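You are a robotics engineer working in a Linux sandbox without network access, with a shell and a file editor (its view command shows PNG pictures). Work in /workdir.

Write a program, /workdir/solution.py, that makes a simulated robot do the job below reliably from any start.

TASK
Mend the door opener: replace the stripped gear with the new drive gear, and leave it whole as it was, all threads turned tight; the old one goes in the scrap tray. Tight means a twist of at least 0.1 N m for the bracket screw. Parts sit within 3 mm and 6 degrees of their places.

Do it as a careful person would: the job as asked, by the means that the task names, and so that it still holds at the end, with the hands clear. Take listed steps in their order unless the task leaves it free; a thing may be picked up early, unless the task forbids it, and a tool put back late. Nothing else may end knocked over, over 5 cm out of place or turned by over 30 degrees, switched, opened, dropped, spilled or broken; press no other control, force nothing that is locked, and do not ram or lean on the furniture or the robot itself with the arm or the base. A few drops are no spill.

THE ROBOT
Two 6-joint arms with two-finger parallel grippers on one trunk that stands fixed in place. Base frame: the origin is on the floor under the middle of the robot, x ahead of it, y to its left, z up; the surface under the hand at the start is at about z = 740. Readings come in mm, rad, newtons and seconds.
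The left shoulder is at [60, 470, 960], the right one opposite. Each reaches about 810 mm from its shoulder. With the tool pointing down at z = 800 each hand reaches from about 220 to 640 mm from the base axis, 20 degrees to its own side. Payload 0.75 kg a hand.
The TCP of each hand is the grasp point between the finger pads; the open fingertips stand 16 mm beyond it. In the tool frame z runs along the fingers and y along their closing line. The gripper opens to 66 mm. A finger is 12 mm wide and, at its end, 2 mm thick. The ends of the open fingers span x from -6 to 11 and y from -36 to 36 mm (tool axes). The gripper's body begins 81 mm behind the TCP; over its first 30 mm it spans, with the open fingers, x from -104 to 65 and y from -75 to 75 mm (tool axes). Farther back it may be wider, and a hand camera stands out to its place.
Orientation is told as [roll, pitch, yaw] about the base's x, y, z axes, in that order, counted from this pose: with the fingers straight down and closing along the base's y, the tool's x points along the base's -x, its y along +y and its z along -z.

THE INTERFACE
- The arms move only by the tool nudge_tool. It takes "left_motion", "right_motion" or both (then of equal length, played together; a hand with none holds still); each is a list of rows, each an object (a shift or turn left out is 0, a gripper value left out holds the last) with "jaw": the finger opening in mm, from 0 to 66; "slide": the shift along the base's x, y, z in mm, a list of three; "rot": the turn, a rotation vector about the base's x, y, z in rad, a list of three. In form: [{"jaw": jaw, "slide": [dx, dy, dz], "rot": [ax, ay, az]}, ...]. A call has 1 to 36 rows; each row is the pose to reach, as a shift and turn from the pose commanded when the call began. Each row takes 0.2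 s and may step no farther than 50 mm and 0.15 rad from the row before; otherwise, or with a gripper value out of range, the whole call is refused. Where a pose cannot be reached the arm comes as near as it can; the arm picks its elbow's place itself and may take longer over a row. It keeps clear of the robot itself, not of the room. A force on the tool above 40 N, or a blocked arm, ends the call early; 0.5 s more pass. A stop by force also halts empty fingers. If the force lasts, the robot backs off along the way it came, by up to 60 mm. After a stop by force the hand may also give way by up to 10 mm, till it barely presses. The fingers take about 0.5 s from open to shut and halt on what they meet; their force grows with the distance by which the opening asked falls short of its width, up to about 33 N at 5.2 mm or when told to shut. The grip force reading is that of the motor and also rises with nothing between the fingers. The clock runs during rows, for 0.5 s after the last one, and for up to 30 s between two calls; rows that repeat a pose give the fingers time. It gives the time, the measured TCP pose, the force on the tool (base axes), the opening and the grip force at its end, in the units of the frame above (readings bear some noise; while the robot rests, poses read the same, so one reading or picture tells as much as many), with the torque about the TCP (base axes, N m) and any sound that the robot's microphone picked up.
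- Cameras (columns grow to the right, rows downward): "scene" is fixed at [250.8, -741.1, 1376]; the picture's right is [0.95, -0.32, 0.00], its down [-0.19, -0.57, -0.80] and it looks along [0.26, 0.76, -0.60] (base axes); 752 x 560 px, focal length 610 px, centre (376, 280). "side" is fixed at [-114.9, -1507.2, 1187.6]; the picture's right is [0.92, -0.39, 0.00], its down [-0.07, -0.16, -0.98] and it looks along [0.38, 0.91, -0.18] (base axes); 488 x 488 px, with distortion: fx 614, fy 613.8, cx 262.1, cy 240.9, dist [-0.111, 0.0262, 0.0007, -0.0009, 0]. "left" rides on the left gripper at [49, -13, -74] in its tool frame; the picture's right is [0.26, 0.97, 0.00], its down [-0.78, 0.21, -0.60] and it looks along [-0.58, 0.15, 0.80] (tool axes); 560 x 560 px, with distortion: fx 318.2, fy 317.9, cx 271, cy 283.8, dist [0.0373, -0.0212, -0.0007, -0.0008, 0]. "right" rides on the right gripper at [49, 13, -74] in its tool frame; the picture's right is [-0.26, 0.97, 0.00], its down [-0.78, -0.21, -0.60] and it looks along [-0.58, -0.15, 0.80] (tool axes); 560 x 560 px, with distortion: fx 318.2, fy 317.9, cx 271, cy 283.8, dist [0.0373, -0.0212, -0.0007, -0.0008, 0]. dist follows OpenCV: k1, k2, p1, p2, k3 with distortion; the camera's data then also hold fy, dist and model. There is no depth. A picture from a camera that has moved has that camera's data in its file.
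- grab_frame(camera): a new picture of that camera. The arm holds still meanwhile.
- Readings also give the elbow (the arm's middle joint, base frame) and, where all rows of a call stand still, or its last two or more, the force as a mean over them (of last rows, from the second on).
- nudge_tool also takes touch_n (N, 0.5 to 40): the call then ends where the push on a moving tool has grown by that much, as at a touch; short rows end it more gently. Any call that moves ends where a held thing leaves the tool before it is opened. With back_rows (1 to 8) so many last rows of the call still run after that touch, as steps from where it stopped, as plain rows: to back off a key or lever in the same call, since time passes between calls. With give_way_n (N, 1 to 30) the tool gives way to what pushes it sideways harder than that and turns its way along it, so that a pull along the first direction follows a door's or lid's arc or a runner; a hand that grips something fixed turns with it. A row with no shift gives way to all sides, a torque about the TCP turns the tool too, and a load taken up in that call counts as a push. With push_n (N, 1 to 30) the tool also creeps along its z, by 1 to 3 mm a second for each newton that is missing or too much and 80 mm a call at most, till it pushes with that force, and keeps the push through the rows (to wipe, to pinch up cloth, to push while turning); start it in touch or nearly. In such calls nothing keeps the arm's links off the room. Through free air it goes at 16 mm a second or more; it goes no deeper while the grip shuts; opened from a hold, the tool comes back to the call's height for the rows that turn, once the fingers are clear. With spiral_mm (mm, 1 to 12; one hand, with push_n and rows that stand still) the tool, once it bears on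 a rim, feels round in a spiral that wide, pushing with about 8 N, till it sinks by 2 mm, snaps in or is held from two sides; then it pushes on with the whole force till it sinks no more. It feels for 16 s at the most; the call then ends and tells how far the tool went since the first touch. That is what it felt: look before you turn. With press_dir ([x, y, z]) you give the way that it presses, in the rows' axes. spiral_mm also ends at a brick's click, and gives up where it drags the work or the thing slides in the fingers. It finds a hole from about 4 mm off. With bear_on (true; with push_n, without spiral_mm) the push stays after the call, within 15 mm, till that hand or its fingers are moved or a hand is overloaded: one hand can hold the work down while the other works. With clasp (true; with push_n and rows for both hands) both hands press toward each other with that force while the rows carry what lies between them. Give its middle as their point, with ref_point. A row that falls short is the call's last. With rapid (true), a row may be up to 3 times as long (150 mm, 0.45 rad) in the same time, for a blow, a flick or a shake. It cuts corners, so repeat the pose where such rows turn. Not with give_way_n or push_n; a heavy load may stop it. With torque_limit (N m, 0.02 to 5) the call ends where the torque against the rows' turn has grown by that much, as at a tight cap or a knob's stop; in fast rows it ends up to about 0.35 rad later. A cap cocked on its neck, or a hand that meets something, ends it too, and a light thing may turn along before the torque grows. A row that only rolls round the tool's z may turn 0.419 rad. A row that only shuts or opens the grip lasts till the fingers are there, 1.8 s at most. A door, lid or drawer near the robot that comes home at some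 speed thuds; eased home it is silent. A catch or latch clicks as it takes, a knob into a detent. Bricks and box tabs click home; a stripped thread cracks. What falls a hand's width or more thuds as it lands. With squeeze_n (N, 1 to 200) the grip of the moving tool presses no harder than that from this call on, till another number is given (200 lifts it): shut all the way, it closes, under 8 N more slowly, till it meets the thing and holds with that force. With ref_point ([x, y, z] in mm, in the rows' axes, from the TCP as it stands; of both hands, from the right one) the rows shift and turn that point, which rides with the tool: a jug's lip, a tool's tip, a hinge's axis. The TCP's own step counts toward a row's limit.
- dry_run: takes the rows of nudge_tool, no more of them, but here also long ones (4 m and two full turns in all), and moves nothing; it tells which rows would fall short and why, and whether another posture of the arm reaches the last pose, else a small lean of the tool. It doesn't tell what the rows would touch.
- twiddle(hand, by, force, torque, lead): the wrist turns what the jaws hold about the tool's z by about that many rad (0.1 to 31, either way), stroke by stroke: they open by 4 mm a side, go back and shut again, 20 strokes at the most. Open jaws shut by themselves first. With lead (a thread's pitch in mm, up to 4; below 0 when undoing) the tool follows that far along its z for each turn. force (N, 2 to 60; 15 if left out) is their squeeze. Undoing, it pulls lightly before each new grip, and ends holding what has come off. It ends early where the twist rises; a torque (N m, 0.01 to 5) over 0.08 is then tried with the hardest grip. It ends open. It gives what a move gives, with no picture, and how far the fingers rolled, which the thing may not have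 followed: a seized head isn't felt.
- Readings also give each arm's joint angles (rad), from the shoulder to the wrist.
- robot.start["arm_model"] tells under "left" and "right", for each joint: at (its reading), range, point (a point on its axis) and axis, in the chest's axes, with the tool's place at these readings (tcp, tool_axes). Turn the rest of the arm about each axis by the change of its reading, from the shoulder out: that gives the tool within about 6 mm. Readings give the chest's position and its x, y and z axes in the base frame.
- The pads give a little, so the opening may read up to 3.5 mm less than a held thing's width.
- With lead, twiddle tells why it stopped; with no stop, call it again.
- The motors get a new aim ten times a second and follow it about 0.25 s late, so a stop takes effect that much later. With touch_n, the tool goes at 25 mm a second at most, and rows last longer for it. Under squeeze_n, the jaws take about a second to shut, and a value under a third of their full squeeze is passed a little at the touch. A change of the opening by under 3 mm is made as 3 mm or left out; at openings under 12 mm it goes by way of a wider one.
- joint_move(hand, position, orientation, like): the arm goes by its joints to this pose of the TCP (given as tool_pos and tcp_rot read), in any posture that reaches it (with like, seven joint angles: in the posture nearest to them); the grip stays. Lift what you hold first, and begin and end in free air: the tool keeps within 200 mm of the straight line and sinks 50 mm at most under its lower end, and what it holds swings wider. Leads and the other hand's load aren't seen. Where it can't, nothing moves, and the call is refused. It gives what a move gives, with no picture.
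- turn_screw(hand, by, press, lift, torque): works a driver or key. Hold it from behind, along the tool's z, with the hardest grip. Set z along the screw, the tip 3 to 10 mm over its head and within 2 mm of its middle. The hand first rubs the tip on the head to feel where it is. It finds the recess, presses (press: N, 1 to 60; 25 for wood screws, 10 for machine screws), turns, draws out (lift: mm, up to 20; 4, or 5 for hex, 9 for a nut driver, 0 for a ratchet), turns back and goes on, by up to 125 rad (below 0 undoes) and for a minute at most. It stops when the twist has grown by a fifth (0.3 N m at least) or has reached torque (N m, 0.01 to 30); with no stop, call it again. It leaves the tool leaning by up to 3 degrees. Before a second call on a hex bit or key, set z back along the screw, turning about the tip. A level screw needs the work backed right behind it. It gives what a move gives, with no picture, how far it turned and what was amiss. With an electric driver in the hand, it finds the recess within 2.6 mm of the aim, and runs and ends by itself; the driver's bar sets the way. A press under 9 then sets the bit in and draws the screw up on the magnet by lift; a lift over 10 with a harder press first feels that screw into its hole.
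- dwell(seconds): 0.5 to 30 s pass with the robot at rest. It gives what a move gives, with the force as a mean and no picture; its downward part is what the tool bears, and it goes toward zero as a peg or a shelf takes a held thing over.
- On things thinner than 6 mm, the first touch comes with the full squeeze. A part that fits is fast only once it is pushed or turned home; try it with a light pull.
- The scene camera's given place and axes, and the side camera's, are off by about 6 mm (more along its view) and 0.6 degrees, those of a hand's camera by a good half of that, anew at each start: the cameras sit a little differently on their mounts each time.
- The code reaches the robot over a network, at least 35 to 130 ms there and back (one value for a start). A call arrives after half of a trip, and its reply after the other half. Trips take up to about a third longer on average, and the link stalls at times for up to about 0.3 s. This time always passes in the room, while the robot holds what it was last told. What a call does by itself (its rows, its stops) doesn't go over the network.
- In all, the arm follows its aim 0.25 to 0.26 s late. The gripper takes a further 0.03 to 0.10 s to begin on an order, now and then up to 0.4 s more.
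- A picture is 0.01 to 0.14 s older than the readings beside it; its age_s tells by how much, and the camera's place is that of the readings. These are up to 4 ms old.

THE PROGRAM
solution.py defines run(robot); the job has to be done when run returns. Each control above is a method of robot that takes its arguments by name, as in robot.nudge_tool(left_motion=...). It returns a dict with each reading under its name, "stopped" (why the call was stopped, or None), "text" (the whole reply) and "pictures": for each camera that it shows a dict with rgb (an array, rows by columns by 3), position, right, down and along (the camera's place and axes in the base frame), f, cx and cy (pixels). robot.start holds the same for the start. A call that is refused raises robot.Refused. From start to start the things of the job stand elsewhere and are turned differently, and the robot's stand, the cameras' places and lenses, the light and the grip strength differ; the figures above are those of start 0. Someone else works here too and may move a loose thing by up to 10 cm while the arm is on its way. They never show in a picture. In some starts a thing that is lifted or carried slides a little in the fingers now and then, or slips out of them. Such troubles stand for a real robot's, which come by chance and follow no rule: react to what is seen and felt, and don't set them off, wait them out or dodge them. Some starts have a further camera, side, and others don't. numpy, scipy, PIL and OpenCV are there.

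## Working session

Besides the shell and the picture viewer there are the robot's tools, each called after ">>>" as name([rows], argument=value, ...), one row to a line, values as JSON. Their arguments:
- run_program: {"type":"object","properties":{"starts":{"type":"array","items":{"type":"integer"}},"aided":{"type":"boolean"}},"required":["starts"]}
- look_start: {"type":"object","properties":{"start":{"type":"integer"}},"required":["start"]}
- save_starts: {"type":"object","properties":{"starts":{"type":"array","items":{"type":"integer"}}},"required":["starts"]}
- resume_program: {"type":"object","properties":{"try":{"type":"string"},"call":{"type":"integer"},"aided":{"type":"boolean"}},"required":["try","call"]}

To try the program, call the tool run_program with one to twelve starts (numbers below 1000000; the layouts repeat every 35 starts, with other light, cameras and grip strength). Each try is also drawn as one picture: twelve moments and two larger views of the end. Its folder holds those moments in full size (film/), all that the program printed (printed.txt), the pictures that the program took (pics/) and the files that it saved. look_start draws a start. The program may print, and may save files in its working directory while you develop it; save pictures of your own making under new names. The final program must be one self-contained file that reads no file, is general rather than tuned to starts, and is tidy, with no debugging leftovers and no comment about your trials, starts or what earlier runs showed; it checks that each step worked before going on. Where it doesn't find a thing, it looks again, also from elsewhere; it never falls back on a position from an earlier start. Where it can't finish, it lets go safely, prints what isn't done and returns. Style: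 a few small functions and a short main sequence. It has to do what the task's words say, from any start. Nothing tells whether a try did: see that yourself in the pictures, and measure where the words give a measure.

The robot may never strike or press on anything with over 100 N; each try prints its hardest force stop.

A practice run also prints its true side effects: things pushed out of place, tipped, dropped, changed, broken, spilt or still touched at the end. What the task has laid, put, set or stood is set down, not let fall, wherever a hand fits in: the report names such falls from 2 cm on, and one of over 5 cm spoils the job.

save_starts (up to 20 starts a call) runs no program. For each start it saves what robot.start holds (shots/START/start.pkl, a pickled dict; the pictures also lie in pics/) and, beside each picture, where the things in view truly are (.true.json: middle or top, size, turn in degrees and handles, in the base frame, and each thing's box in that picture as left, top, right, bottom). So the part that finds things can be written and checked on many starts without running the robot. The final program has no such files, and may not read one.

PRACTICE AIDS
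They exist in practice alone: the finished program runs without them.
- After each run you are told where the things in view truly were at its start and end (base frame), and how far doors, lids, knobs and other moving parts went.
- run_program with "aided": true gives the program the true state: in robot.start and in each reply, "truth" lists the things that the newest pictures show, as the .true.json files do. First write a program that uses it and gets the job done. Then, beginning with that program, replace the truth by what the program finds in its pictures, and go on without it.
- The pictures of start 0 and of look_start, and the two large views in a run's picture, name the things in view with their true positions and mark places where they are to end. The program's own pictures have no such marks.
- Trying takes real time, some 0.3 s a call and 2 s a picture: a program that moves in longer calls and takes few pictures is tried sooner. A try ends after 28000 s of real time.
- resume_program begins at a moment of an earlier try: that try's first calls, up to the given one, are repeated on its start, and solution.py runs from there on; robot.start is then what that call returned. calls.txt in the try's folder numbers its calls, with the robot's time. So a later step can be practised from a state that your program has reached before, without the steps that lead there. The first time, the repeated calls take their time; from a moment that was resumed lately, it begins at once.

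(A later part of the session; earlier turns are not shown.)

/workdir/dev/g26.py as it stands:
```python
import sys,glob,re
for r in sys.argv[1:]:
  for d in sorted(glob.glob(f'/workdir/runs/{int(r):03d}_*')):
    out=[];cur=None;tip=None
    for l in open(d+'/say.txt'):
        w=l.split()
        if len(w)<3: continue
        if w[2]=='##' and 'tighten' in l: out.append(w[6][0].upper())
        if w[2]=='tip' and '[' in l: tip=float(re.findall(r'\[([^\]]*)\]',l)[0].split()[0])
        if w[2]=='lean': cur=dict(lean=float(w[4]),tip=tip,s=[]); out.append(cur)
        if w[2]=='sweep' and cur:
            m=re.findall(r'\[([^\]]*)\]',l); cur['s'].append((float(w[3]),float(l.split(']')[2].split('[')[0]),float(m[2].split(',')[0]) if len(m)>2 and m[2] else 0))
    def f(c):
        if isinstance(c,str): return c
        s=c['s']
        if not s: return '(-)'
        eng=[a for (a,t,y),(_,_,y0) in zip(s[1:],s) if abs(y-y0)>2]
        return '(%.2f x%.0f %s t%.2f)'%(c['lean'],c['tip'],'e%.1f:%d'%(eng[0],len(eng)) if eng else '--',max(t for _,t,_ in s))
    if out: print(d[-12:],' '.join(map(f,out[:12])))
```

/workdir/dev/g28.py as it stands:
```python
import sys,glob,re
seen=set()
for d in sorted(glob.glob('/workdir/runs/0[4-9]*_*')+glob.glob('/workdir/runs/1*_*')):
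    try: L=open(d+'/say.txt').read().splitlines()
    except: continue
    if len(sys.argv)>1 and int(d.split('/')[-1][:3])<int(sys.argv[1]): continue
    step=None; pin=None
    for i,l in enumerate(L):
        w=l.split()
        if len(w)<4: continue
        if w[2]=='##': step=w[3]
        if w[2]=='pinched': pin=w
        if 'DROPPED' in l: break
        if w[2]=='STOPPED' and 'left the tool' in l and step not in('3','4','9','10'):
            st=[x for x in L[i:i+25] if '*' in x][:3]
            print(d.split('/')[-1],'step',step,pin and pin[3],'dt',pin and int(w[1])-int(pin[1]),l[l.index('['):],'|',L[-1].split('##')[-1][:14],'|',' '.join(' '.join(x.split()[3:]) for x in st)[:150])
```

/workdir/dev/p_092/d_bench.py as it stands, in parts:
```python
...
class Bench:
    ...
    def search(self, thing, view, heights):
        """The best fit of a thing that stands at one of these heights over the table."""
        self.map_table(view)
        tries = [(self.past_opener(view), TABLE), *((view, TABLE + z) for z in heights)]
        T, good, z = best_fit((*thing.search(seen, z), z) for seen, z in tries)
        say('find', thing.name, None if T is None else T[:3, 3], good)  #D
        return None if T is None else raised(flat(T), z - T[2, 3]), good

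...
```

```bash
cd /workdir/runs; cat 0{79,80,81,82,83,87,92}_*/say.txt | grep "pinched [a-z]" | python3 -c "
import sys,re,collections,numpy as np
D=collections.defaultdict(list)
for l in sys.stdin:
    m=re.search(r'pinched (.*?) \[(.*?)\] (\S+)',l)
    D[m.group(1)].append((float(m.group(3)),np.linalg.norm([float(x) for x in m.group(2).split()][:2])))
for k,v in D.items():
    v=np.array(v); print(k,len(v),np.sort(v[:,0])[:8],np.sort(v[:,0])[-6:],np.sort(v[:,1])[-6:].round(1))
"; cd /workdir/dev; cat p/d_bench.py
```

```text
shaft cap 157 [21.8 21.8 22.  22.  22.  22.  22.  22. ] [23.  23.  23.  23.  23.  23.1] [1.8 1.8 1.9 2.  2.3 3.8]
sprocket 158 [21.9 22.  22.  22.  22.  22.  22.  22. ] [22.9 22.9 23.  23.  23.1 23.1] [1.5 1.5 1.6 1.7 1.9 1.9]
bracket 170 [ 0.  37.6 37.7 37.7 37.8 37.8 37.8 38. ] [40. 40. 40. 40. 40. 61.] [ 2.   2.7  2.8  4.1  6.9 19.6]
stripped gear 81 [27.9 27.9 28.  28.1 28.1 28.2 28.2 28.2] [28.9 28.9 28.9 28.9 28.9 29. ] [1.6 1.7 1.7 1.9 2.  2.4]
new gear 86 [26.4 27.9 28.  28.  28.  28.1 28.1 28.1] [28.9 28.9 28.9 29.  29.  29.1] [ 1.6  1.7  1.7  3.   4.  10.9]
# ---------------------------------------------------------------- the bench

PLATFORM = 180, 838


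class Bench:
    """The robot, the things before it, and the bare table as far as it has been seen."""

    def __init__(self, robot):
        self.robot, self.now, self.things = robot, robot.start, make_things()
        self.__dict__.update(self.things)
        self.left, self.right = self.arms = Arm(self, 'left'), Arm(self, 'right')
        self.working, self.heard, self.table = self.right, '', np.zeros(MAP.shape[:2], bool)

    def call(self, name, **arguments):
        reply = getattr(self.robot, name)(**arguments)
        if 'left_tool_pos' in reply:
            self.now, self.heard = reply, f"{self.heard} {reply.get('heard', '')}".strip()
        return reply

    def picture(self, camera):
        self.call('dwell', seconds=.5)
        return self.call('grab_frame', camera=camera)['pictures'][camera]

    def distance(self, P, *ignored):
        """How far the points P are from the nearest thing, or from the robot's own platform."""
        least = norm(np.maximum(P[:, ::2] - PLATFORM, 0), axis=1)
        for thing in self.things.values():
            if thing.T is not None and thing not in ignored:
                p = ((P - thing.T[:3, 3]) @ thing.T[:3, :3])[:, None]
                low, high = np.hsplit(np.array(thing.boxes), 2)
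                d = np.maximum(low - p, p - high)
                least = np.minimum(least, (norm(np.maximum(d, 0), axis=2) + np.minimum(d.max(2), 0)).min(1))
        return least

    def nearest(self, T):
        return min(self.arms, key=lambda arm: norm(T[:3, 3] - arm.shoulder))

    def holder(self):
        return next((arm for arm in self.arms if arm.load), None)

    def on_shaft(self, T):
        return norm((T - self.opener.T)[:2, 3]) < 8 and T[2, 3] > TABLE + 25

    def under(self, T):
        """The loose thing that a part at T lies on, if any."""
        bases = [base for base in (self.tray, self.sprocket) if base.T is not None and not self.on_shaft(base.T)]
        return next((base for base in bases if norm((T - base.T)[:2, 3]) < 1), None)

    def seat(self, part):
        return raised(self.opener.T, part.seat)

    def landmarks(self):
        """The opener's outline: with the bracket while that is on, and its fittings while the screwdriver is out."""
        if any(arm.load is self.driver for arm in self.arms):
            return np.vstack([self.opener.edges, FITTINGS])
        return self.opener.edges if self.bracket.T is not None and self.on_shaft(self.bracket.T) else np.vstack([PLATE, POSTS])

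    def scene(self):
        view = View(self.picture('scene'))
        self.note(None, view)  #D
        return view

    def lookouts(self, thing):
        """Pictures from ever more places, those nearest to the thing's last place first."""
        yield self.scene()
        places = [(arm, pose((x, y * arm.side, 1050), pointing(0, tilt)))
                  for y in (260, 130, 400) for arm in self.arms[::-1] for x, tilt in ((270, 0), (350, .4))]
        if thing.T is not None:
            places.sort(key=lambda place: abs(place[1][1, 3] - thing.T[1, 3]))
        for arm, T in places:
            arm.travel(T)
            yield arm.view()
            yield self.scene()

    def past_opener(self, view):
        """The view less all that the opener hides."""
        for box in self.opener.boxes if self.opener.T is not None else ():
            view = view.without(apply(self.opener.T, list(itertools.product(*zip(box[:3], box[3:])))))
        return view

    def search(self, thing, view, heights):
        """The best fit of a thing that stands at one of these heights over the table."""
        self.map_table(view)
        tries = [(self.past_opener(view), TABLE), *((view, TABLE + z) for z in heights)]
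        T, good, z = best_fit((*thing.search(seen, z), z) for seen, z in tries)
        say('find', thing.name, None if T is None else T[:3, 3], good)  #D
        return None if T is None else raised(flat(T), z - T[2, 3]), good

    def find(self, thing, views=(), heights=(0,)):
        """Find a thing in these views or else in new ones, with a closer look at whatever is much like it."""
        for group in itertools.chain([views], zip(self.lookouts(thing))):
            T, good = best_fit(self.search(thing, view, heights) for view in group)
            if .25 < good < thing.sure:
                arm, x, y = self.nearest(T), *T[:2, 3]
                arm.travel(arm.within_reach(pose((max(x - 40, 260), y, 1030), pointing(0))))
                T, good = self.search(thing, arm.view(), heights)
            if good >= thing.sure:
                thing.T = T
                return
        raise Failed(f'the {thing.name} was not found')

    def map_table(self, view):
        self.table |= cv2.morphologyEx(brown(*view.plan(TABLE)).astype(np.uint8), cv2.MORPH_CLOSE, np.ones((7, 7))) > 0


def orient(bench, arm):
    """Fit an arm's model to the opener from high above it. Gives that view."""
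    arm.doubt = arm.doubt + spread(*[.005] * 6, 2, 2, 2)
    for shift in ((-50, 0, 290), (-90, 40, 290), (-30, -40, 290), (-70, 0, 290)):
        arm.travel(arm.within_reach(pose(apply(bench.opener.T, shift) + [0, 30 * arm.side, 0], pointing(0))))
        view = arm.view()
        if view.located:
            return view
    raise Failed(f'the {arm.name} hand does not see the opener')


def survey(bench):
    """Find all things, and fit each arm's model to the opener."""
    views = [View(bench.now['pictures']['scene'])]
    for arm in bench.arms:
        arm.sync()
        arm.go(pose([*arm.true()[:2, 3], arm.home[2, 3]], pointing(0)), 35)
        for x, y, least in ((0, 0, .9), (80, 0, .85), (40, 70, .8), (40, -70, .7)):
            arm.go(pose((x, y, 0)) @ arm.home, 35)
            if arm.calibrate(least):
                break
        else:
            raise Failed(f'the {arm.name} camera does not see its fingers')
    views.append(bench.scene())
    bench.find(bench.opener, views)
    for part in (bench.cap, bench.sprocket, bench.bracket, bench.old):
        part.T = bench.seat(part)
    for arm in bench.arms:
        views.insert(0, orient(bench, arm))
    for view in views:
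        bench.map_table(view)
    for thing in (bench.block, bench.tray, bench.new):
        bench.find(thing, views)
    bench.driver.T = bench.block.T @ HOLSTER
```

```bash
cd /workdir/dev; python3 mp.py
```

```text
(no output)
```

>>> run_program(starts=[431,432,433,434,435,436,437,438,439,440,441,442], aided=true)

```text
start 431: the program ran to its end; ended at 1514 s after 976 calls; force stops 0; side effects: none; picture: runs/093_start431/film.png
truly, at the start (base frame, mm): new drive gear middle [670.0, 300.0, 755.0], turned -31.0 degrees; bearing bracket middle [450.0, -90.0, 818.0], turned -90.0 degrees; chain sprocket middle [450.0, -90.0, 833.0], turned -90.0 degrees; bracket screw middle [450.0, -32.0, 811.0], turned -90.0 degrees; bracket screw middle [450.0, -148.0, 811.0], turned -90.0 degrees; shaft cap middle [450.0, -90.0, 851.0], turned -90.0 degrees; stripped gear middle [450.0, -90.0, 789.0], turned -90.0 degrees; scrap tray inside top [519.0, -331.0, 744.0], turned -7.0 degrees; cross screwdriver middle [352.0, -446.0, 848.0], turned -130.0 degrees; screw block middle [373.0, -386.0, 775.0], turned -112.0 degrees; scrap tray middle [519.0, -331.0, 754.0], turned -97.0 degrees
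truly, at the end (base frame, mm): new drive gear middle [450.0, -91.0, 789.0], turned -69.0 degrees; bearing bracket middle [449.0, -90.0, 818.0], turned -90.0 degrees; chain sprocket middle [450.0, -90.0, 833.0], turned -100.0 degrees; bracket screw middle [450.0, -148.0, 811.0], turned -140.0 degrees; shaft cap middle [450.0, -90.0, 851.0], turned -65.0 degrees; stripped gear middle [520.0, -330.0, 759.0], turned -77.0 degrees; scrap tray inside top [519.0, -331.0, 744.0], turned -7.0 degrees; cross screwdriver middle [347.0, -448.0, 848.0], turned -64.0 degrees; screw block middle [373.0, -386.0, 775.0], turned -112.0 degrees; scrap tray middle [519.0, -331.0, 754.0], turned -97.0 degrees
 976  1514 ## end 17 cpu 38.99

start 432: the program ran to its end; ended at 1513 s after 902 calls; force stops 0; side effects: none; picture: runs/093_start432/film.png
truly, at the start (base frame, mm): new drive gear middle [508.0, 221.0, 755.0], turned 101.0 degrees; bearing bracket middle [350.0, 60.0, 818.0], turned -90.0 degrees; chain sprocket middle [350.0, 60.0, 833.0], turned -90.0 degrees; bracket screw middle [350.0, 118.0, 811.0], turned -90.0 degrees; bracket screw middle [350.0, 2.0, 811.0], turned -90.0 degrees; shaft cap middle [350.0, 60.0, 851.0], turned -90.0 degrees; stripped gear middle [350.0, 60.0, 789.0], turned -90.0 degrees; scrap tray inside top [496.0, -139.0, 744.0], turned -2.0 degrees; cross screwdriver middle [341.0, -289.0, 848.0], turned -120.0 degrees; screw block middle [352.0, -227.0, 775.0], turned -102.0 degrees; scrap tray middle [496.0, -139.0, 754.0], turned -92.0 degrees
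truly, at the end (base frame, mm): new drive gear middle [350.0, 59.0, 789.0], turned 60.0 degrees; bearing bracket middle [350.0, 61.0, 818.0], turned -91.0 degrees; chain sprocket middle [350.0, 60.0, 833.0], turned -91.0 degrees; bracket screw middle [350.0, 118.0, 811.0], turned -135.0 degrees; bracket screw middle [350.0, 2.0, 811.0], turned -114.0 degrees; shaft cap middle [350.0, 60.0, 851.0], turned -70.0 degrees; stripped gear middle [501.0, -137.0, 759.0], turned -133.0 degrees; scrap tray inside top [496.0, -139.0, 744.0], turned -2.0 degrees; cross screwdriver middle [336.0, -286.0, 848.0], turned -68.0 degrees; screw block middle [352.0, -227.0, 775.0], turned -102.0 degrees
 902  1513 ## end 17 cpu 34.33

start 433: the program ran to its end; ended at 1612 s after 1005 calls; force stops 0; side effects: none; picture: runs/093_start433/film.png
truly, at the start (base frame, mm): new drive gear middle [551.0, 277.0, 755.0], turned 89.0 degrees; bearing bracket middle [350.0, 60.0, 818.0], turned -90.0 degrees; chain sprocket middle [350.0, 60.0, 833.0], turned -90.0 degrees; bracket screw middle [350.0, 118.0, 811.0], turned -90.0 degrees; bracket screw middle [350.0, 2.0, 811.0], turned -90.0 degrees; shaft cap middle [350.0, 60.0, 851.0], turned -90.0 degrees; stripped gear middle [350.0, 60.0, 789.0], turned -90.0 degrees; scrap tray inside top [476.0, -155.0, 744.0], turned -33.0 degrees; cross screwdriver middle [334.0, -264.0, 848.0], turned -98.0 degrees; screw block middle [320.0, -202.0, 775.0], turned -80.0 degrees; scrap tray middle [476.0, -155.0, 754.0], turned -123.0 degrees; leaflet middle [710.0, -8.0, 873.0], turned -81.0 degrees
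truly, at the end (base frame, mm): new drive gear middle [350.0, 60.0, 789.0], turned 14.0 degrees; bearing bracket middle [350.0, 59.0, 818.0], turned -90.0 degrees; chain sprocket middle [350.0, 60.0, 833.0], turned -90.0 degrees; bracket screw middle [350.0, 118.0, 811.0], turned -160.0 degrees; bracket screw middle [350.0, 2.0, 811.0], turned -144.0 degrees; shaft cap middle [350.0, 60.0, 851.0], turned -89.0 degrees; stripped gear middle [483.0, -158.0, 759.0], turned -91.0 degrees; scrap tray inside top [476.0, -155.0, 744.0], turned -33.0 degrees; cross screwdriver middle [334.0, -265.0, 848.0], turned -85.0 degrees; screw block middle [320.0, -203.0, 775.0], turned -80.0 degrees; scrap tray middle [476.0, -155.0, 754.0], turned -123.0 degrees
1005  1612 ## end 17 cpu 36.71

start 434: the program ran to its end; ended at 1584 s after 983 calls; force stops 1, the hardest at 40 N; side effects: none; picture: runs/093_start434/film.png
truly, at the start (base frame, mm): new drive gear middle [644.0, 134.0, 755.0], turned 132.0 degrees; bearing bracket middle [450.0, 60.0, 818.0], turned -90.0 degrees; chain sprocket middle [450.0, 60.0, 833.0], turned -90.0 degrees; bracket screw middle [450.0, 118.0, 811.0], turned -90.0 degrees; bracket screw middle [450.0, 2.0, 811.0], turned -90.0 degrees; shaft cap middle [450.0, 60.0, 851.0], turned -90.0 degrees; stripped gear middle [450.0, 60.0, 789.0], turned -90.0 degrees; scrap tray inside top [632.0, -132.0, 744.0], turned -12.0 degrees; cross screwdriver middle [331.0, -310.0, 848.0], turned -109.0 degrees; screw block middle [329.0, -247.0, 775.0], turned -91.0 degrees; scrap tray middle [632.0, -132.0, 754.0], turned -102.0 degrees
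truly, at the end (base frame, mm): new drive gear middle [450.0, 60.0, 789.0], turned 119.0 degrees; bearing bracket middle [450.0, 61.0, 818.0], turned -91.0 degrees; chain sprocket middle [450.0, 60.0, 833.0], turned -85.0 degrees; bracket screw middle [450.0, 118.0, 811.0], turned -156.0 degrees; bracket screw middle [450.0, 2.0, 811.0], turned -111.0 degrees; shaft cap middle [450.0, 60.0, 851.0], turned -85.0 degrees; stripped gear middle [639.0, -131.0, 759.0], turned -111.0 degrees; scrap tray inside top [632.0, -132.0, 744.0], turned -12.0 degrees; cross screwdriver middle [335.0, -311.0, 848.0], turned -127.0 degrees; screw block middle [331.0, -247.0, 775.0], turned -90.0 degrees
 983  1584 ## end 17 cpu 30.92

start 435: the program ran to its end; ended at 1468 s after 948 calls; force stops 0; side effects: none; picture: runs/093_start435/film.png
truly, at the start (base frame, mm): new drive gear middle [464.0, 322.0, 755.0], turned -63.0 degrees; bearing bracket middle [400.0, 60.0, 818.0], turned -90.0 degrees; chain sprocket middle [400.0, 60.0, 833.0], turned -90.0 degrees; bracket screw middle [400.0, 118.0, 811.0], turned -90.0 degrees; bracket screw middle [400.0, 2.0, 811.0], turned -90.0 degrees; shaft cap middle [400.0, 60.0, 851.0], turned -90.0 degrees; stripped gear middle [400.0, 60.0, 789.0], turned -90.0 degrees; scrap tray inside top [529.0, -180.0, 744.0], turned 1.0 degrees; cross screwdriver middle [404.0, -317.0, 848.0], turned -94.0 degrees; screw block middle [386.0, -256.0, 775.0], turned -76.0 degrees; scrap tray middle [529.0, -180.0, 754.0], turned -89.0 degrees
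truly, at the end (base frame, mm): new drive gear middle [399.0, 60.0, 789.0], turned -96.0 degrees; bearing bracket middle [400.0, 60.0, 818.0], turned -90.0 degrees; chain sprocket middle [400.0, 60.0, 833.0], turned -87.0 degrees; bracket screw middle [400.0, 118.0, 811.0], turned -147.0 degrees; bracket screw middle [400.0, 2.0, 811.0], turned -138.0 degrees; shaft cap middle [400.0, 60.0, 851.0], turned -87.0 degrees; stripped gear middle [533.0, -173.0, 759.0], turned -116.0 degrees; scrap tray inside top [529.0, -180.0, 744.0], turned 1.0 degrees; cross screwdriver middle [407.0, -318.0, 848.0], turned -87.0 degrees; screw block middle [387.0, -256.0, 775.0], turned -75.0 degrees
 948  1468 ## end 17 cpu 28.93

start 436: the program ran to its end; ended at 1575 s after 938 calls; force stops 0; side effects: none; picture: runs/093_start436/film.png
truly, at the start (base frame, mm): new drive gear middle [462.0, 263.0, 755.0], turned -57.0 degrees; bearing bracket middle [400.0, 10.0, 818.0], turned -90.0 degrees; chain sprocket middle [400.0, 10.0, 833.0], turned -90.0 degrees; bracket screw middle [400.0, 68.0, 811.0], turned -90.0 degrees; bracket screw middle [400.0, -48.0, 811.0], turned -90.0 degrees; shaft cap middle [400.0, 10.0, 851.0], turned -90.0 degrees; stripped gear middle [400.0, 10.0, 789.0], turned -90.0 degrees; scrap tray inside top [435.0, -196.0, 744.0], turned 2.0 degrees; cross screwdriver middle [327.0, -304.0, 848.0], turned -99.0 degrees; screw block middle [313.0, -242.0, 775.0], turned -81.0 degrees; scrap tray middle [435.0, -196.0, 754.0], turned -88.0 degrees
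truly, at the end (base frame, mm): new drive gear middle [400.0, 10.0, 789.0], turned -66.0 degrees; bearing bracket middle [400.0, 11.0, 818.0], turned -91.0 degrees; chain sprocket middle [400.0, 10.0, 833.0], turned -92.0 degrees; bracket screw middle [400.0, 68.0, 811.0], turned -172.0 degrees; bracket screw middle [400.0, -48.0, 811.0], turned -120.0 degrees; shaft cap middle [400.0, 10.0, 851.0], turned -111.0 degrees; stripped gear middle [436.0, -192.0, 759.0], turned -152.0 degrees; scrap tray inside top [435.0, -195.0, 744.0], turned 2.0 degrees; cross screwdriver middle [323.0, -302.0, 848.0], turned -52.0 degrees; screw block middle [315.0, -242.0, 775.0], turned -80.0 degrees; scrap tray middle [435.0, -195.0, 754.0], turned -88.0 degrees
 938  1575 ## end 17 cpu 32.87

start 437: the program ran to its end; ended at 1529 s after 951 calls; force stops 0; side effects: none; picture: runs/093_start437/film.png
truly, at the start (base frame, mm): new drive gear middle [431.0, 427.0, 755.0], turned 90.0 degrees; bearing bracket middle [400.0, 60.0, 818.0], turned -90.0 degrees; chain sprocket middle [400.0, 60.0, 833.0], turned -90.0 degrees; bracket screw middle [400.0, 118.0, 811.0], turned -90.0 degrees; bracket screw middle [400.0, 2.0, 811.0], turned -90.0 degrees; shaft cap middle [400.0, 60.0, 851.0], turned -90.0 degrees; stripped gear middle [400.0, 60.0, 789.0], turned -90.0 degrees; scrap tray inside top [552.0, -148.0, 744.0], turned -28.0 degrees; cross screwdriver middle [362.0, -322.0, 848.0], turned -135.0 degrees; screw block middle [388.0, -264.0, 775.0], turned -117.0 degrees; scrap tray middle [552.0, -148.0, 754.0], turned -118.0 degrees; leaflet middle [754.0, 196.0, 873.0], turned -94.0 degrees
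truly, at the end (base frame, mm): new drive gear middle [400.0, 60.0, 789.0], turned 4.0 degrees; bearing bracket middle [400.0, 59.0, 818.0], turned -91.0 degrees; chain sprocket middle [400.0, 60.0, 833.0], turned -89.0 degrees; bracket screw middle [400.0, 118.0, 811.0], turned -148.0 degrees; bracket screw middle [400.0, 2.0, 811.0], turned -143.0 degrees; shaft cap middle [400.0, 60.0, 851.0], turned -115.0 degrees; stripped gear middle [553.0, -143.0, 759.0], turned -97.0 degrees; scrap tray inside top [552.0, -148.0, 744.0], turned -28.0 degrees; cross screwdriver middle [357.0, -319.0, 848.0], turned -71.0 degrees; screw block middle [389.0, -264.0, 775.0], turned -117.0 degrees
 951  1529 ## end 17 cpu 26.71

start 438: the program ran to its end; ended at 1688 s after 1006 calls; force stops 0; side effects: none; picture: runs/093_start438/film.png
truly, at the start (base frame, mm): new drive gear middle [447.0, 272.0, 755.0], turned 172.0 degrees; bearing bracket middle [400.0, 10.0, 818.0], turned -90.0 degrees; chain sprocket middle [400.0, 10.0, 833.0], turned -90.0 degrees; bracket screw middle [400.0, 68.0, 811.0], turned -90.0 degrees; bracket screw middle [400.0, -48.0, 811.0], turned -90.0 degrees; shaft cap middle [400.0, 10.0, 851.0], turned -90.0 degrees; stripped gear middle [400.0, 10.0, 789.0], turned -90.0 degrees; scrap tray inside top [581.0, -247.0, 744.0], turned -28.0 degrees; cross screwdriver middle [325.0, -353.0, 848.0], turned -127.0 degrees; screw block middle [343.0, -293.0, 775.0], turned -109.0 degrees; scrap tray middle [581.0, -247.0, 754.0], turned -118.0 degrees
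truly, at the end (base frame, mm): new drive gear middle [400.0, 9.0, 789.0], turned 147.0 degrees; bearing bracket middle [399.0, 10.0, 818.0], turned -91.0 degrees; chain sprocket middle [400.0, 10.0, 833.0], turned -90.0 degrees; bracket screw middle [400.0, 68.0, 811.0], turned -178.0 degrees; bracket screw middle [400.0, -48.0, 811.0], turned -121.0 degrees; shaft cap middle [400.0, 10.0, 851.0], turned -90.0 degrees; stripped gear middle [587.0, -257.0, 759.0], turned -163.0 degrees; scrap tray inside top [581.0, -246.0, 744.0], turned -28.0 degrees; cross screwdriver middle [327.0, -352.0, 848.0], turned -138.0 degrees; screw block middle [343.0, -293.0, 775.0], turned -109.0 degrees; scrap tray middle [581.0, -246.0, 754.0], turned -118.0 degrees
1006  1688 ## end 17 cpu 38.15

start 439: the program ran to its end; ended at 1692 s after 1113 calls; force stops 0; side effects: none; picture: runs/093_start439/film.png
truly, at the start (base frame, mm): new drive gear middle [603.0, 188.0, 755.0], turned 148.0 degrees; bearing bracket middle [450.0, 60.0, 818.0], turned -90.0 degrees; chain sprocket middle [450.0, 60.0, 833.0], turned -90.0 degrees; bracket screw middle [450.0, 118.0, 811.0], turned -90.0 degrees; bracket screw middle [450.0, 2.0, 811.0], turned -90.0 degrees; shaft cap middle [450.0, 60.0, 851.0], turned -90.0 degrees; stripped gear middle [450.0, 60.0, 789.0], turned -90.0 degrees; scrap tray inside top [586.0, -123.0, 744.0], turned -8.0 degrees; cross screwdriver middle [447.0, -215.0, 848.0], turned -94.0 degrees; screw block middle [428.0, -154.0, 775.0], turned -76.0 degrees
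truly, at the end (base frame, mm): new drive gear middle [450.0, 60.0, 789.0], turned 107.0 degrees; bearing bracket middle [450.0, 61.0, 818.0], turned -91.0 degrees; chain sprocket middle [450.0, 60.0, 833.0], turned -84.0 degrees; bracket screw middle [450.0, 118.0, 811.0], turned -144.0 degrees; bracket screw middle [450.0, 2.0, 811.0], turned -140.0 degrees; shaft cap middle [450.0, 60.0, 851.0], turned -84.0 degrees; stripped gear middle [588.0, -126.0, 759.0], turned -149.0 degrees; scrap tray inside top [586.0, -123.0, 744.0], turned -8.0 degrees; cross screwdriver middle [442.0, -218.0, 848.0], turned -27.0 degrees; screw block middle [428.0, -154.0, 775.0], turned -76.0 degrees
1113  1692 ## end 17 cpu 31.37

start 440: the program ran to its end; ended at 1977 s after 1255 calls; force stops 0; side effects: none; picture: runs/093_start440/film.png
truly, at the start (base frame, mm): new drive gear middle [594.0, 290.0, 755.0], turned 73.0 degrees; bearing bracket middle [450.0, -40.0, 818.0], turned -90.0 degrees; chain sprocket middle [450.0, -40.0, 833.0], turned -90.0 degrees; bracket screw middle [450.0, 18.0, 811.0], turned -90.0 degrees; bracket screw middle [450.0, -98.0, 811.0], turned -90.0 degrees; shaft cap middle [450.0, -40.0, 851.0], turned -90.0 degrees; stripped gear middle [450.0, -40.0, 789.0], turned -90.0 degrees; scrap tray inside top [498.0, -275.0, 744.0], turned -14.0 degrees; cross screwdriver middle [356.0, -325.0, 848.0], turned -99.0 degrees; screw block middle [343.0, -264.0, 775.0], turned -81.0 degrees; scrap tray middle [498.0, -275.0, 754.0], turned -104.0 degrees
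truly, at the end (base frame, mm): new drive gear middle [450.0, -40.0, 789.0], turned 38.0 degrees; bearing bracket middle [450.0, -41.0, 818.0], turned -91.0 degrees; chain sprocket middle [450.0, -40.0, 833.0], turned -94.0 degrees; bracket screw middle [450.0, 18.0, 811.0], turned -147.0 degrees; bracket screw middle [450.0, -98.0, 811.0], turned -141.0 degrees; shaft cap middle [450.0, -40.0, 851.0], turned -94.0 degrees; stripped gear middle [500.0, -270.0, 759.0], turned -153.0 degrees; scrap tray inside top [498.0, -275.0, 744.0], turned -14.0 degrees; cross screwdriver middle [351.0, -326.0, 848.0], turned -43.0 degrees; screw block middle [344.0, -264.0, 775.0], turned -80.0 degrees; scrap tray middle [498.0, -275.0, 754.0], turned -104.0 degrees
1255  1977 ## end 17 cpu 37.08

start 441: the program ran to its end; ended at 1552 s after 995 calls; force stops 0; side effects: none; picture: runs/093_start441/film.png
truly, at the start (base frame, mm): new drive gear middle [539.0, 358.0, 755.0], turned -81.0 degrees; bearing bracket middle [400.0, 10.0, 818.0], turned -90.0 degrees; chain sprocket middle [400.0, 10.0, 833.0], turned -90.0 degrees; bracket screw middle [400.0, 68.0, 811.0], turned -90.0 degrees; bracket screw middle [400.0, -48.0, 811.0], turned -90.0 degrees; shaft cap middle [400.0, 10.0, 851.0], turned -90.0 degrees; stripped gear middle [400.0, 10.0, 789.0], turned -90.0 degrees; scrap tray inside top [523.0, -210.0, 744.0], turned 20.0 degrees; cross screwdriver middle [318.0, -380.0, 848.0], turned -126.0 degrees; screw block middle [335.0, -319.0, 775.0], turned -108.0 degrees; scrap tray middle [523.0, -210.0, 754.0], turned -70.0 degrees
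truly, at the end (base frame, mm): new drive gear middle [400.0, 10.0, 789.0], turned -142.0 degrees; bearing bracket middle [399.0, 10.0, 818.0], turned -90.0 degrees; chain sprocket middle [400.0, 10.0, 833.0], turned -88.0 degrees; bracket screw middle [400.0, 68.0, 811.0], turned -142.0 degrees; shaft cap middle [400.0, 10.0, 851.0], turned -89.0 degrees; stripped gear middle [528.0, -202.0, 759.0], turned -113.0 degrees; scrap tray inside top [523.0, -210.0, 744.0], turned 20.0 degrees; cross screwdriver middle [312.0, -379.0, 848.0], turned -59.0 degrees; screw block middle [335.0, -319.0, 775.0], turned -108.0 degrees; scrap tray middle [523.0, -210.0, 754.0], turned -70.0 degrees
 995  1552 ## end 17 cpu 29.12

start 442: the program ran to its end; ended at 1618 s after 1052 calls; force stops 0; side effects: none; picture: runs/093_start442/film.png
truly, at the start (base frame, mm): new drive gear middle [487.0, 181.0, 755.0], turned -106.0 degrees; bearing bracket middle [450.0, -140.0, 818.0], turned -90.0 degrees; chain sprocket middle [450.0, -140.0, 833.0], turned -90.0 degrees; bracket screw middle [450.0, -82.0, 811.0], turned -90.0 degrees; bracket screw middle [450.0, -198.0, 811.0], turned -90.0 degrees; shaft cap middle [450.0, -140.0, 851.0], turned -90.0 degrees; stripped gear middle [450.0, -140.0, 789.0], turned -90.0 degrees; scrap tray inside top [562.0, -351.0, 744.0], turned -17.0 degrees; cross screwdriver middle [384.0, -501.0, 848.0], turned -78.0 degrees; screw block middle [349.0, -447.0, 775.0], turned -60.0 degrees; scrap tray middle [562.0, -351.0, 754.0], turned -107.0 degrees
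truly, at the end (base frame, mm): new drive gear middle [450.0, -140.0, 789.0], turned 165.0 degrees; bearing bracket middle [450.0, -140.0, 818.0], turned -89.0 degrees; chain sprocket middle [450.0, -140.0, 833.0], turned -103.0 degrees; bracket screw middle [450.0, -82.0, 811.0], turned -142.0 degrees; bracket screw middle [450.0, -198.0, 811.0], turned -139.0 degrees; shaft cap middle [450.0, -140.0, 851.0], turned -92.0 degrees; stripped gear middle [565.0, -347.0, 759.0], turned -77.0 degrees; scrap tray inside top [562.0, -351.0, 744.0], turned -17.0 degrees; cross screwdriver middle [378.0, -500.0, 848.0], turned -44.0 degrees; screw block middle [350.0, -447.0, 775.0], turned -60.0 degrees; scrap tray middle [562.0, -351.0, 754.0], turned -107.0 degrees
1052  1618 ## end 17 cpu 32.48
```

```bash
cd /workdir/dev; cp -r p p_093; python3 sm.py 093 | cut -c1-260; python3 g28.py 57 | tail -60 | cut -c1-200
```

```text
093_start431 ## end 17 rocks  sweeps 2
    [2] 60 the sprocket is not in the hand; [15] 927 the shaft cap is not where it was
093_start432 ## end 17 rocks  sweeps 2
093_start433 ## end 17 rocks  sweeps 5
093_start434 ## end 17 rocks 5:1 6:1 7:1 sweeps 2
    [4] 224 SLIP; [4] 242 FORCE
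093_start435 ## end 17 rocks  sweeps 2
093_start436 ## end 17 rocks 5:1 sweeps 2
    [6] 385 the scrap tray has moved
093_start437 ## end 17 rocks  sweeps 2
093_start438 ## end 17 rocks 5:2 sweeps 2
    [6] 374 the scrap tray has moved; [6] 387 the stripped gear does not go down x4
093_start439 ## end 17 rocks  sweeps 6
    [7] 413 the new gear has moved
093_start440 ## end 17 rocks 8:2 sweeps 10
093_start441 ## end 17 rocks 6:1 sweeps 4
    [2] 82 STOP True [270.05 -38.77 763.01] 22.2; [2] 88 STOP True [271.51 -40.9 762.87] 22.2; [14] 923 STOP True [269.24 -37.36 764.07] 46.2
093_start442 ## end 17 rocks  sweeps 5
057_start16 step 2 sprocket dt 14 [328.92  88.72 903.69] 0.0 |  FAILED in 2 | chain sprocket [25.0, 124.0, 148.0] -46.00 0
057_start4 step 14 sprocket dt 2 [396.77 456.2  779.8 ] 0.0 |  end 17 cpu 41 | chain sprocket [398.0, 456.0, 748.0] -43.00 0 chain sprocket [398.0, 456.0, 748.0] -43.00 0 chain sprocket [351.0, 59.0, 
059_start28 step 5 bracket dt 17 [457.84 -49.51 897.26] 0.0 |  FAILED in 9 | bearing bracket [289.0, -64.0, 746.0] -18.00 180 bracket screw [75.0, -76.0, 144.0] 117.00 78 bracket screw [312.0, -198.0,
059_start31 step 2 sprocket dt 17 [271.81 161.41 796.15] 0.0 |  end 17 cpu 34 | chain sprocket [277.0, 165.0, 748.0] -91.00 0 chain sprocket [277.0, 165.0, 748.0] -91.00 0
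062_start20 step end None dt None [460.87   8.81 841.7 ] 0.0 | 1650  2761 ST  | 
062_start20 step end None dt None [462.54  10.9  838.14] 0.0 | 1650  2761 ST  | 
062_start20 step end None dt None [448.62  15.79 832.01] 0.0 | 1650  2761 ST  | 
063_start20 step end None dt None [464.1   15.16 846.96] 0.0 |  716  1295 ST  | bracket screw [450.0, 18.0, 812.0] 33.00 0 bracket screw [450.0, -98.0, 811.0] -85.00 0 bracket screw [450.0, 18.0, 812.
067_start11 step 2 sprocket dt 10 [463.3  -97.01 894.73] 0.0 |  FAILED in 2 | chain sprocket [444.0, -138.0, 827.0] 83.00 167
068_start111 step 5 bracket dt 5 [384.43   9.08 842.84] 11.9 |  end 17 cpu 40 | bearing bracket [400.0, 10.0, 818.0] -89.00 0 bracket screw [400.0, 68.0, 817.0] -59.00 0 bracket screw [400.0, -48.0, 8
068_start111 step 14 sprocket dt 4 [369.02 283.77 794.13] 0.0 |  end 17 cpu 40 | chain sprocket [385.0, 288.0, 748.0] -67.00 0 chain sprocket [385.0, 288.0, 748.0] -67.00 0
070_start109 step 2 shaft dt 4 [349.41  55.1  882.37] 0.0 |  end 14 cpu 34 | shaft cap [350.0, 60.0, 851.0] -89.00 0 shaft cap [350.0, 60.0, 851.0] -89.00 0 shaft cap [350.0, 60.0, 875.0] -91.00 1
070_start137 step 8 sprocket dt 258 [442.95   0.8  836.55] 0.0 |  FAILED in 9 | bracket screw [450.0, 118.0, 817.0] -79.00 0 bracket screw [450.0, 2.0, 812.0] 141.00 0 bracket screw [450.0, 118.0, 817
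071_start109 step 5 shaft dt 3 [349.52  55.5  881.72] 0.0 |  end 6 cpu 20. | shaft cap [350.0, 60.0, 851.0] -89.00 0 shaft cap [350.0, 60.0, 851.0] -89.00 0 shaft cap [350.0, 60.0, 851.0] -88.00 0
071_start109 step 5 shaft dt 4 [348.68  56.01 881.22] 0.0 |  end 6 cpu 20. | shaft cap [350.0, 60.0, 851.0] -88.00 0 shaft cap [350.0, 60.0, 851.0] -88.00 0 shaft cap [350.0, 60.0, 851.0] -90.00 0
071_start109 step 5 shaft dt 6 [349.94  54.99 885.12] 0.0 |  end 6 cpu 20. | shaft cap [350.0, 60.0, 851.0] -90.00 0 shaft cap [350.0, 60.0, 851.0] -90.00 0 shaft cap [350.0, 60.0, 851.0] -92.00 0
071_start109 step 5 shaft dt 5 [350.03  54.35 886.44] 0.0 |  end 6 cpu 20. | shaft cap [350.0, 60.0, 851.0] -92.00 0 shaft cap [350.0, 60.0, 851.0] -92.00 0 shaft cap [350.0, 60.0, 851.0] -89.00 0
071_start109 step 5 shaft dt 3 [349.26  55.73 881.55] 0.0 |  end 6 cpu 20. | shaft cap [350.0, 60.0, 851.0] -89.00 0 shaft cap [350.0, 60.0, 851.0] -89.00 0 shaft cap [351.0, 60.0, 870.0] -91.00 11
071_start128 step 2 shaft dt 6 [336.5  -23.91 887.25] 0.0 |  end 6 cpu 16. | shaft cap [350.0, -40.0, 851.0] -86.00 0 shaft cap [350.0, -40.0, 851.0] -86.00 0 shaft cap [349.0, -41.0, 878.0] -86.00 0
072_start107 step 8 bracket dt 15 [318.06  -2.64 864.13] 0.0 |  end 17 cpu 36 | bearing bracket [305.0, -14.0, 763.0] -62.00 8 bracket screw [279.0, 36.0, 749.0] -32.00 21 bracket screw [333.0, -65.0,
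072_start148 step 5 bracket dt 8 [463.45  58.42 863.94] 11.6 |  end 17 cpu 37 | bearing bracket [450.0, 60.0, 818.0] -89.00 0 bracket screw [447.0, 119.0, 817.0] -42.00 32 bracket screw [450.0, 2.0, 8
072_start154 step 8 bracket dt 15 [306.36 -13.37 892.07] 0.0 |  FAILED in 8 | bearing bracket [339.0, -8.0, 755.0] -73.00 27 bracket screw [320.0, 46.0, 749.0] -81.00 35 bracket screw [375.0, -52.0, 7
079_start353 step 6 stripped dt 4 [442.71  54.9  824.39] 11.5 |  end 17 cpu 34 | stripped gear [450.0, 60.0, 789.0] -87.00 0 stripped gear [450.0, 60.0, 789.0] -87.00 0
080_start362 step 2 sprocket dt 12 [340.9  173.95 903.29] 0.0 |  FAILED in 2 | chain sprocket [351.0, 157.0, 774.0] 21.00 130
080_start370 step 8 bracket dt 16 [ 496.18 -119.04  905.32] 0.0 |  FAILED in 9 | bearing bracket [397.0, -114.0, 769.0] -123.00 163 bracket screw [298.0, -152.0, 744.0] 149.00 78 bracket screw [384.0,
081_start369 step 14 sprocket dt 2 [281.73 -15.3  772.87] 0.0 |  end 17 cpu 35 | chain sprocket [295.0, -7.0, 748.0] -101.00 0 chain sprocket [295.0, -7.0, 748.0] -101.00 0 chain sprocket [451.0, 58.0
081_start381 step 7 new dt 8 [489.99 284.11 858.78] 0.0 |  end 17 cpu 45 | 
083_start399 step 8 bracket dt 10 [372.61  11.68 874.95] 0.0 |  FAILED in 8 | bearing bracket [344.0, -1.0, 755.0] -75.00 14 bracket screw [293.0, 52.0, 744.0] 87.00 78 bracket screw [360.0, -58.0, 75
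083_start402 step 8 bracket dt 7 [271.94 -51.49 793.57] 0.0 |  FAILED in 13 | bearing bracket [269.0, -49.0, 763.0] -48.00 0 bracket screw [231.0, -6.0, 756.0] -50.00 0 bracket screw [309.0, -92.0, 75
092_start423 step 14 sprocket dt 9 [359.99 125.24 853.93] 0.0 |  end 17 cpu 33 | chain sprocket [340.0, 148.0, 748.0] -72.00 0 chain sprocket [340.0, 148.0, 748.0] -72.00 0 chain sprocket [451.0, 62.0
092_start424 step 8 bracket dt 8 [430.76 349.17 851.39] 0.0 |  FAILED in 9 | bearing bracket [410.0, 355.0, 755.0] -64.00 26 bracket screw [386.0, 409.0, 748.0] -126.00 35 bracket screw [438.0, 304.0,
```

```bash
cd /workdir/dev; python3 g26.py 093 | cut -c1-330; cd ../runs; for s in 440:9 440:10 439:9 439:10 433:9 433:10; do st=${s%:*}; k=${s#*:}; echo "== $s"; awk -v k=$k '/## /{on=($4==k)} on' 093_start$st/say.txt | grep -E "stroke|head|STOPP" | cut -c1-170 | tail -9; done
```

```text
093_start431 R (0.00 x58 e0.1:5 t0.36) L (0.00 x56 e0.0:6 t0.50)
093_start432 R (0.00 x54 e0.2:5 t0.39) L (0.05 x54 e-0.3:4 t0.33)
093_start433 R (0.00 x53 e0.8:17 t0.08) (0.00 x54 e0.8:17 t0.11) (0.00 x54 e-0.9:2 t0.07) (0.00 x56 e0.7:14 t0.46) L (0.08 x54 e-0.5:6 t0.35)
093_start434 R (0.00 x50 e0.6:6 t0.37) L (0.19 x51 e-0.2:7 t0.39)
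093_start435 R (0.00 x52 e0.1:6 t0.41) L (0.15 x52 e-0.1:7 t0.35)
093_start436 R (0.00 x54 e0.2:5 t0.37) L (0.00 x54 e0.7:4 t0.34)
093_start437 R (0.00 x54 e-0.2:5 t0.33) L (0.11 x55 e-0.3:5 t0.35)
093_start438 R (0.00 x56 e0.2:5 t0.39) L (0.00 x52 e0.7:5 t0.37)
093_start439 R (0.00 x54 e0.2:12 t0.11) (0.00 x55 e0.6:15 t0.12) (0.00 x55 e0.6:15 t0.10) (0.00 x58 e0.6:15 t0.12) (0.00 x57 e0.7:11 t0.43) L (0.16 x59 e-0.1:6 t0.34)
093_start440 R (0.00 x56 e0.0:5 t0.46) L (0.00 x52 e0.8:17 t0.09) (0.00 x50 e0.8:17 t0.12) (0.00 x49 e0.8:15 t0.08) (0.00 x49 e0.6:8 t0.10) (0.00 x49 e-0.2:7 t0.09) (0.00 x49 e0.6:7 t0.09) (0.00 x50 e-0.2:8 t0.05) (0.00 x49 e0.6:14 t0.07) (0.00 x49 e0.6:11 t0.51)
093_start441 R (0.00 x58 e0.0:10 t0.10) (0.00 x58 e0.7:17 t0.14) (0.00 x59 e0.2:5 t0.34) L (0.02 x57 e-0.2:5 t0.42)
093_start442 R (0.00 x56 e0.3:13 t0.12) (0.00 x58 e0.6:14 t0.09) (0.00 x60 e0.8:16 t0.11) (0.00 x61 e0.6:7 t0.36) L (0.00 x59 e0.6:9 t0.43)
== 440:9
 593   968   stroke [-0.36 -0.22 -0.81] [-0.17 -0.2  -0.72] [-5.5 -4.8  8.1] 9.9
 594   970   stroke [-0.36 -0.22 -0.81] [-0.31 -0.23 -0.92] [-4.9 -5.4  9. ] 9.9
 603   987   stroke [ 0.12  0.11 -0.9 ] [ 1.3  -2.34 -0.72] [-4.2 -4.5  8.6] 10.2
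 604   989   stroke [ 0.12  0.11 -0.9 ] [-1.98 -1.72 -0.89] [-6.6 -4.8 12.7] 9.9
 605   990   stroke [ 0.12  0.11 -0.9 ] [ 1.36 -1.12 -0.34] [-3.8 -3.7  8.5] 10.2
 606   992   stroke [ 0.12  0.11 -0.9 ] [-1.63 -2.89 -0.83] [-7.  -5.8  9.4] 10.2
 617  1009   stroke [ 0.31 -0.01 -0.3 ] [ 3.58 -4.78  0.07] [-2.4 -4.8 12.4] 9.6
 624  1016   head [-0.28 -0.46  0.69] 1.00 True
 627  1020   head [-0.49 -0.33  0.2 ] 1.00 True
== 440:10
 662  1079   stroke [ 0.31  0.05 -0.67] [-0.94  1.22 -1.59] [-4.6  4.2  8.4] 10.2
 670  1094   stroke [ 0.48 -0.87  0.14] [ 0.31  0.64 -1.54] [-3.   4.8  5.3] 9.9
 680  1111   stroke [ 0.6  -1.69 -1.47] [ 1.43  0.12 -1.28] [0.4 0.1 6.4] 9.9
 685  1118   head [-0.51  0.67  3.08] 1.00 True
 688  1121   head [-0.25  1.13  1.94] 0.81 True
 699  1141   stroke [ 0.56 -1.86  1.64] [0.22 0.75 0.64] [-1.4  1.5  6.8] 9.3
 708  1156   stroke [ 0.12 -1.06 -1.65] [-3.55 -0.77 -1.74] [ 0.  -1.2 13.6] 9.9
 715  1162   head [-0.71  0.76  2.38] 1.00 True
 718  1166   head [-0.42  1.3   1.03] 0.87 True
== 439:9
 611   941   head [ 0.04 -0.47  3.06] 0.87 True
 622   960   stroke [0.4  0.61 1.37] [-0.22  0.39  0.47] [ 1.4 -3.8  7.8] 9.8
 630   975   stroke [ 1.08 -0.88  0.52] [0.14 0.36 0.27] [-5.   5.5  7.1] 9.8
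 639   989   stroke [ 1.15 -0.58  0.37] [-3.88 -3.69  0.19] [-1.6  0.2 13.3] 10.2
 646   996   head [-0.24 -0.24  1.33] 1.00 True
 649   999   head [ 0.12 -0.52  1.41] 1.00 True
 662  1018   stroke [ 0.94 -1.1   0.16] [-3.21 -2.64 -0.06] [-8.   8.2  7.3] 10.3
 669  1024   head [-0.16 -0.29  0.93] 1.00 True
 672  1028   head [ 0.09 -0.57  1.16] 0.87 True
== 439:10
 777  1186   stroke [ 0.98  0.59 -0.7 ] [ 0.76  0.59 -0.59] [-5.8  6.9  8.1] 9.9
 778  1188   stroke [ 0.98  0.59 -0.7 ] [ 0.54 -0.63 -0.46] [-1.8  1.7 10.6] 10.0
 779  1189   stroke [ 0.98  0.59 -0.7 ] [-0.22  0.73 -0.77] [-6.3  5.8 10.3] 10.0
 789  1204   stroke [ 1.05  0.06 -0.83] [-0.97 -1.15 -0.85] [-4.2  3.4  8.3] 10.0
 790  1206   stroke [ 1.05  0.06 -0.83] [-0.22  1.4  -0.8 ] [-4.4  4.  10.7] 10.0
 791  1207   stroke [ 1.05  0.06 -0.83] [-0.92 -2.36 -0.67] [-6.3  5.   8.2] 10.3
 792  1209   stroke [ 1.05  0.06 -0.83] [-7.67  3.3  -1.05] [-17.4  14.2  16.9] 6.8
 799  1218   head [-0.52 -0.21  0.43] 1.00 True
 802  1221   head [ 0.12  0.02 -0.57] 0.81 True
== 433:9
 540   884   stroke [-0.49 -1.08 -0.31] [ 0.4  -0.7  -0.13] [-2.5  5.5  8.1] 9.8
 549   901   stroke [-0.6  -0.66 -0.05] [-0.08 -0.49 -0.33] [-5.4  6.7  6.4] 9.8
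 554   908   head [-0.38  0.32  2.31] 1.00 True
 557   912   head [-0.48 -0.08  3.11] 1.00 True
 571   934   stroke [-0.67 -1.37 -0.38] [-0.8  -0.56 -0.36] [-4.3  6.5  7.3] 9.8
 581   952   stroke [-0.66 -0.74 -0.2 ] [-0.62 -0.67 -0.05] [-4.2  6.1  7.9] 9.8
 591   968   stroke [-0.69 -1.01 -0.31] [-3.89 -1.79 -0.2 ] [-3.5  1.2 11.4] 10.4
 598   974   head [-0.71  0.03  1.18] 1.00 True
 601   978   head [-0.58 -0.06  1.11] 1.00 True
== 433:10
 691  1122   stroke [-0.79 -0.55 -0.82] [-0.84 -0.4  -0.69] [-4.5  5.2 12.1] 9.8
 701  1137   stroke [-0.89 -0.93 -0.85] [-2.1  -0.93 -0.91] [-3.   2.3  9.9] 10.1
 702  1139   stroke [-0.89 -0.93 -0.85] [-1.78  0.79 -0.5 ] [-6.4  5.5 10.8] 10.1
 703  1141   stroke [-0.89 -0.93 -0.85] [-1.83 -1.2  -0.67] [-4.4  3.6  8.6] 10.1
 704  1142   stroke [-0.89 -0.93 -0.85] [-1.91  0.26 -0.55] [-3.7  4.3  7.9] 10.1
 713  1157   stroke [-1.22  0.53 -0.75] [-1.82 -0.88 -0.75] [-4.1  2.  13.8] 10.1
 714  1158   stroke [-1.22  0.53 -0.75] [-3.55  2.42 -0.9 ] [-7.2  6.8 15.1] 10.1
 721  1165   head [-0.97  0.51  0.8 ] 1.00 True
 724  1169   head [-0.56  0.87 -0.45] 1.00 True
```

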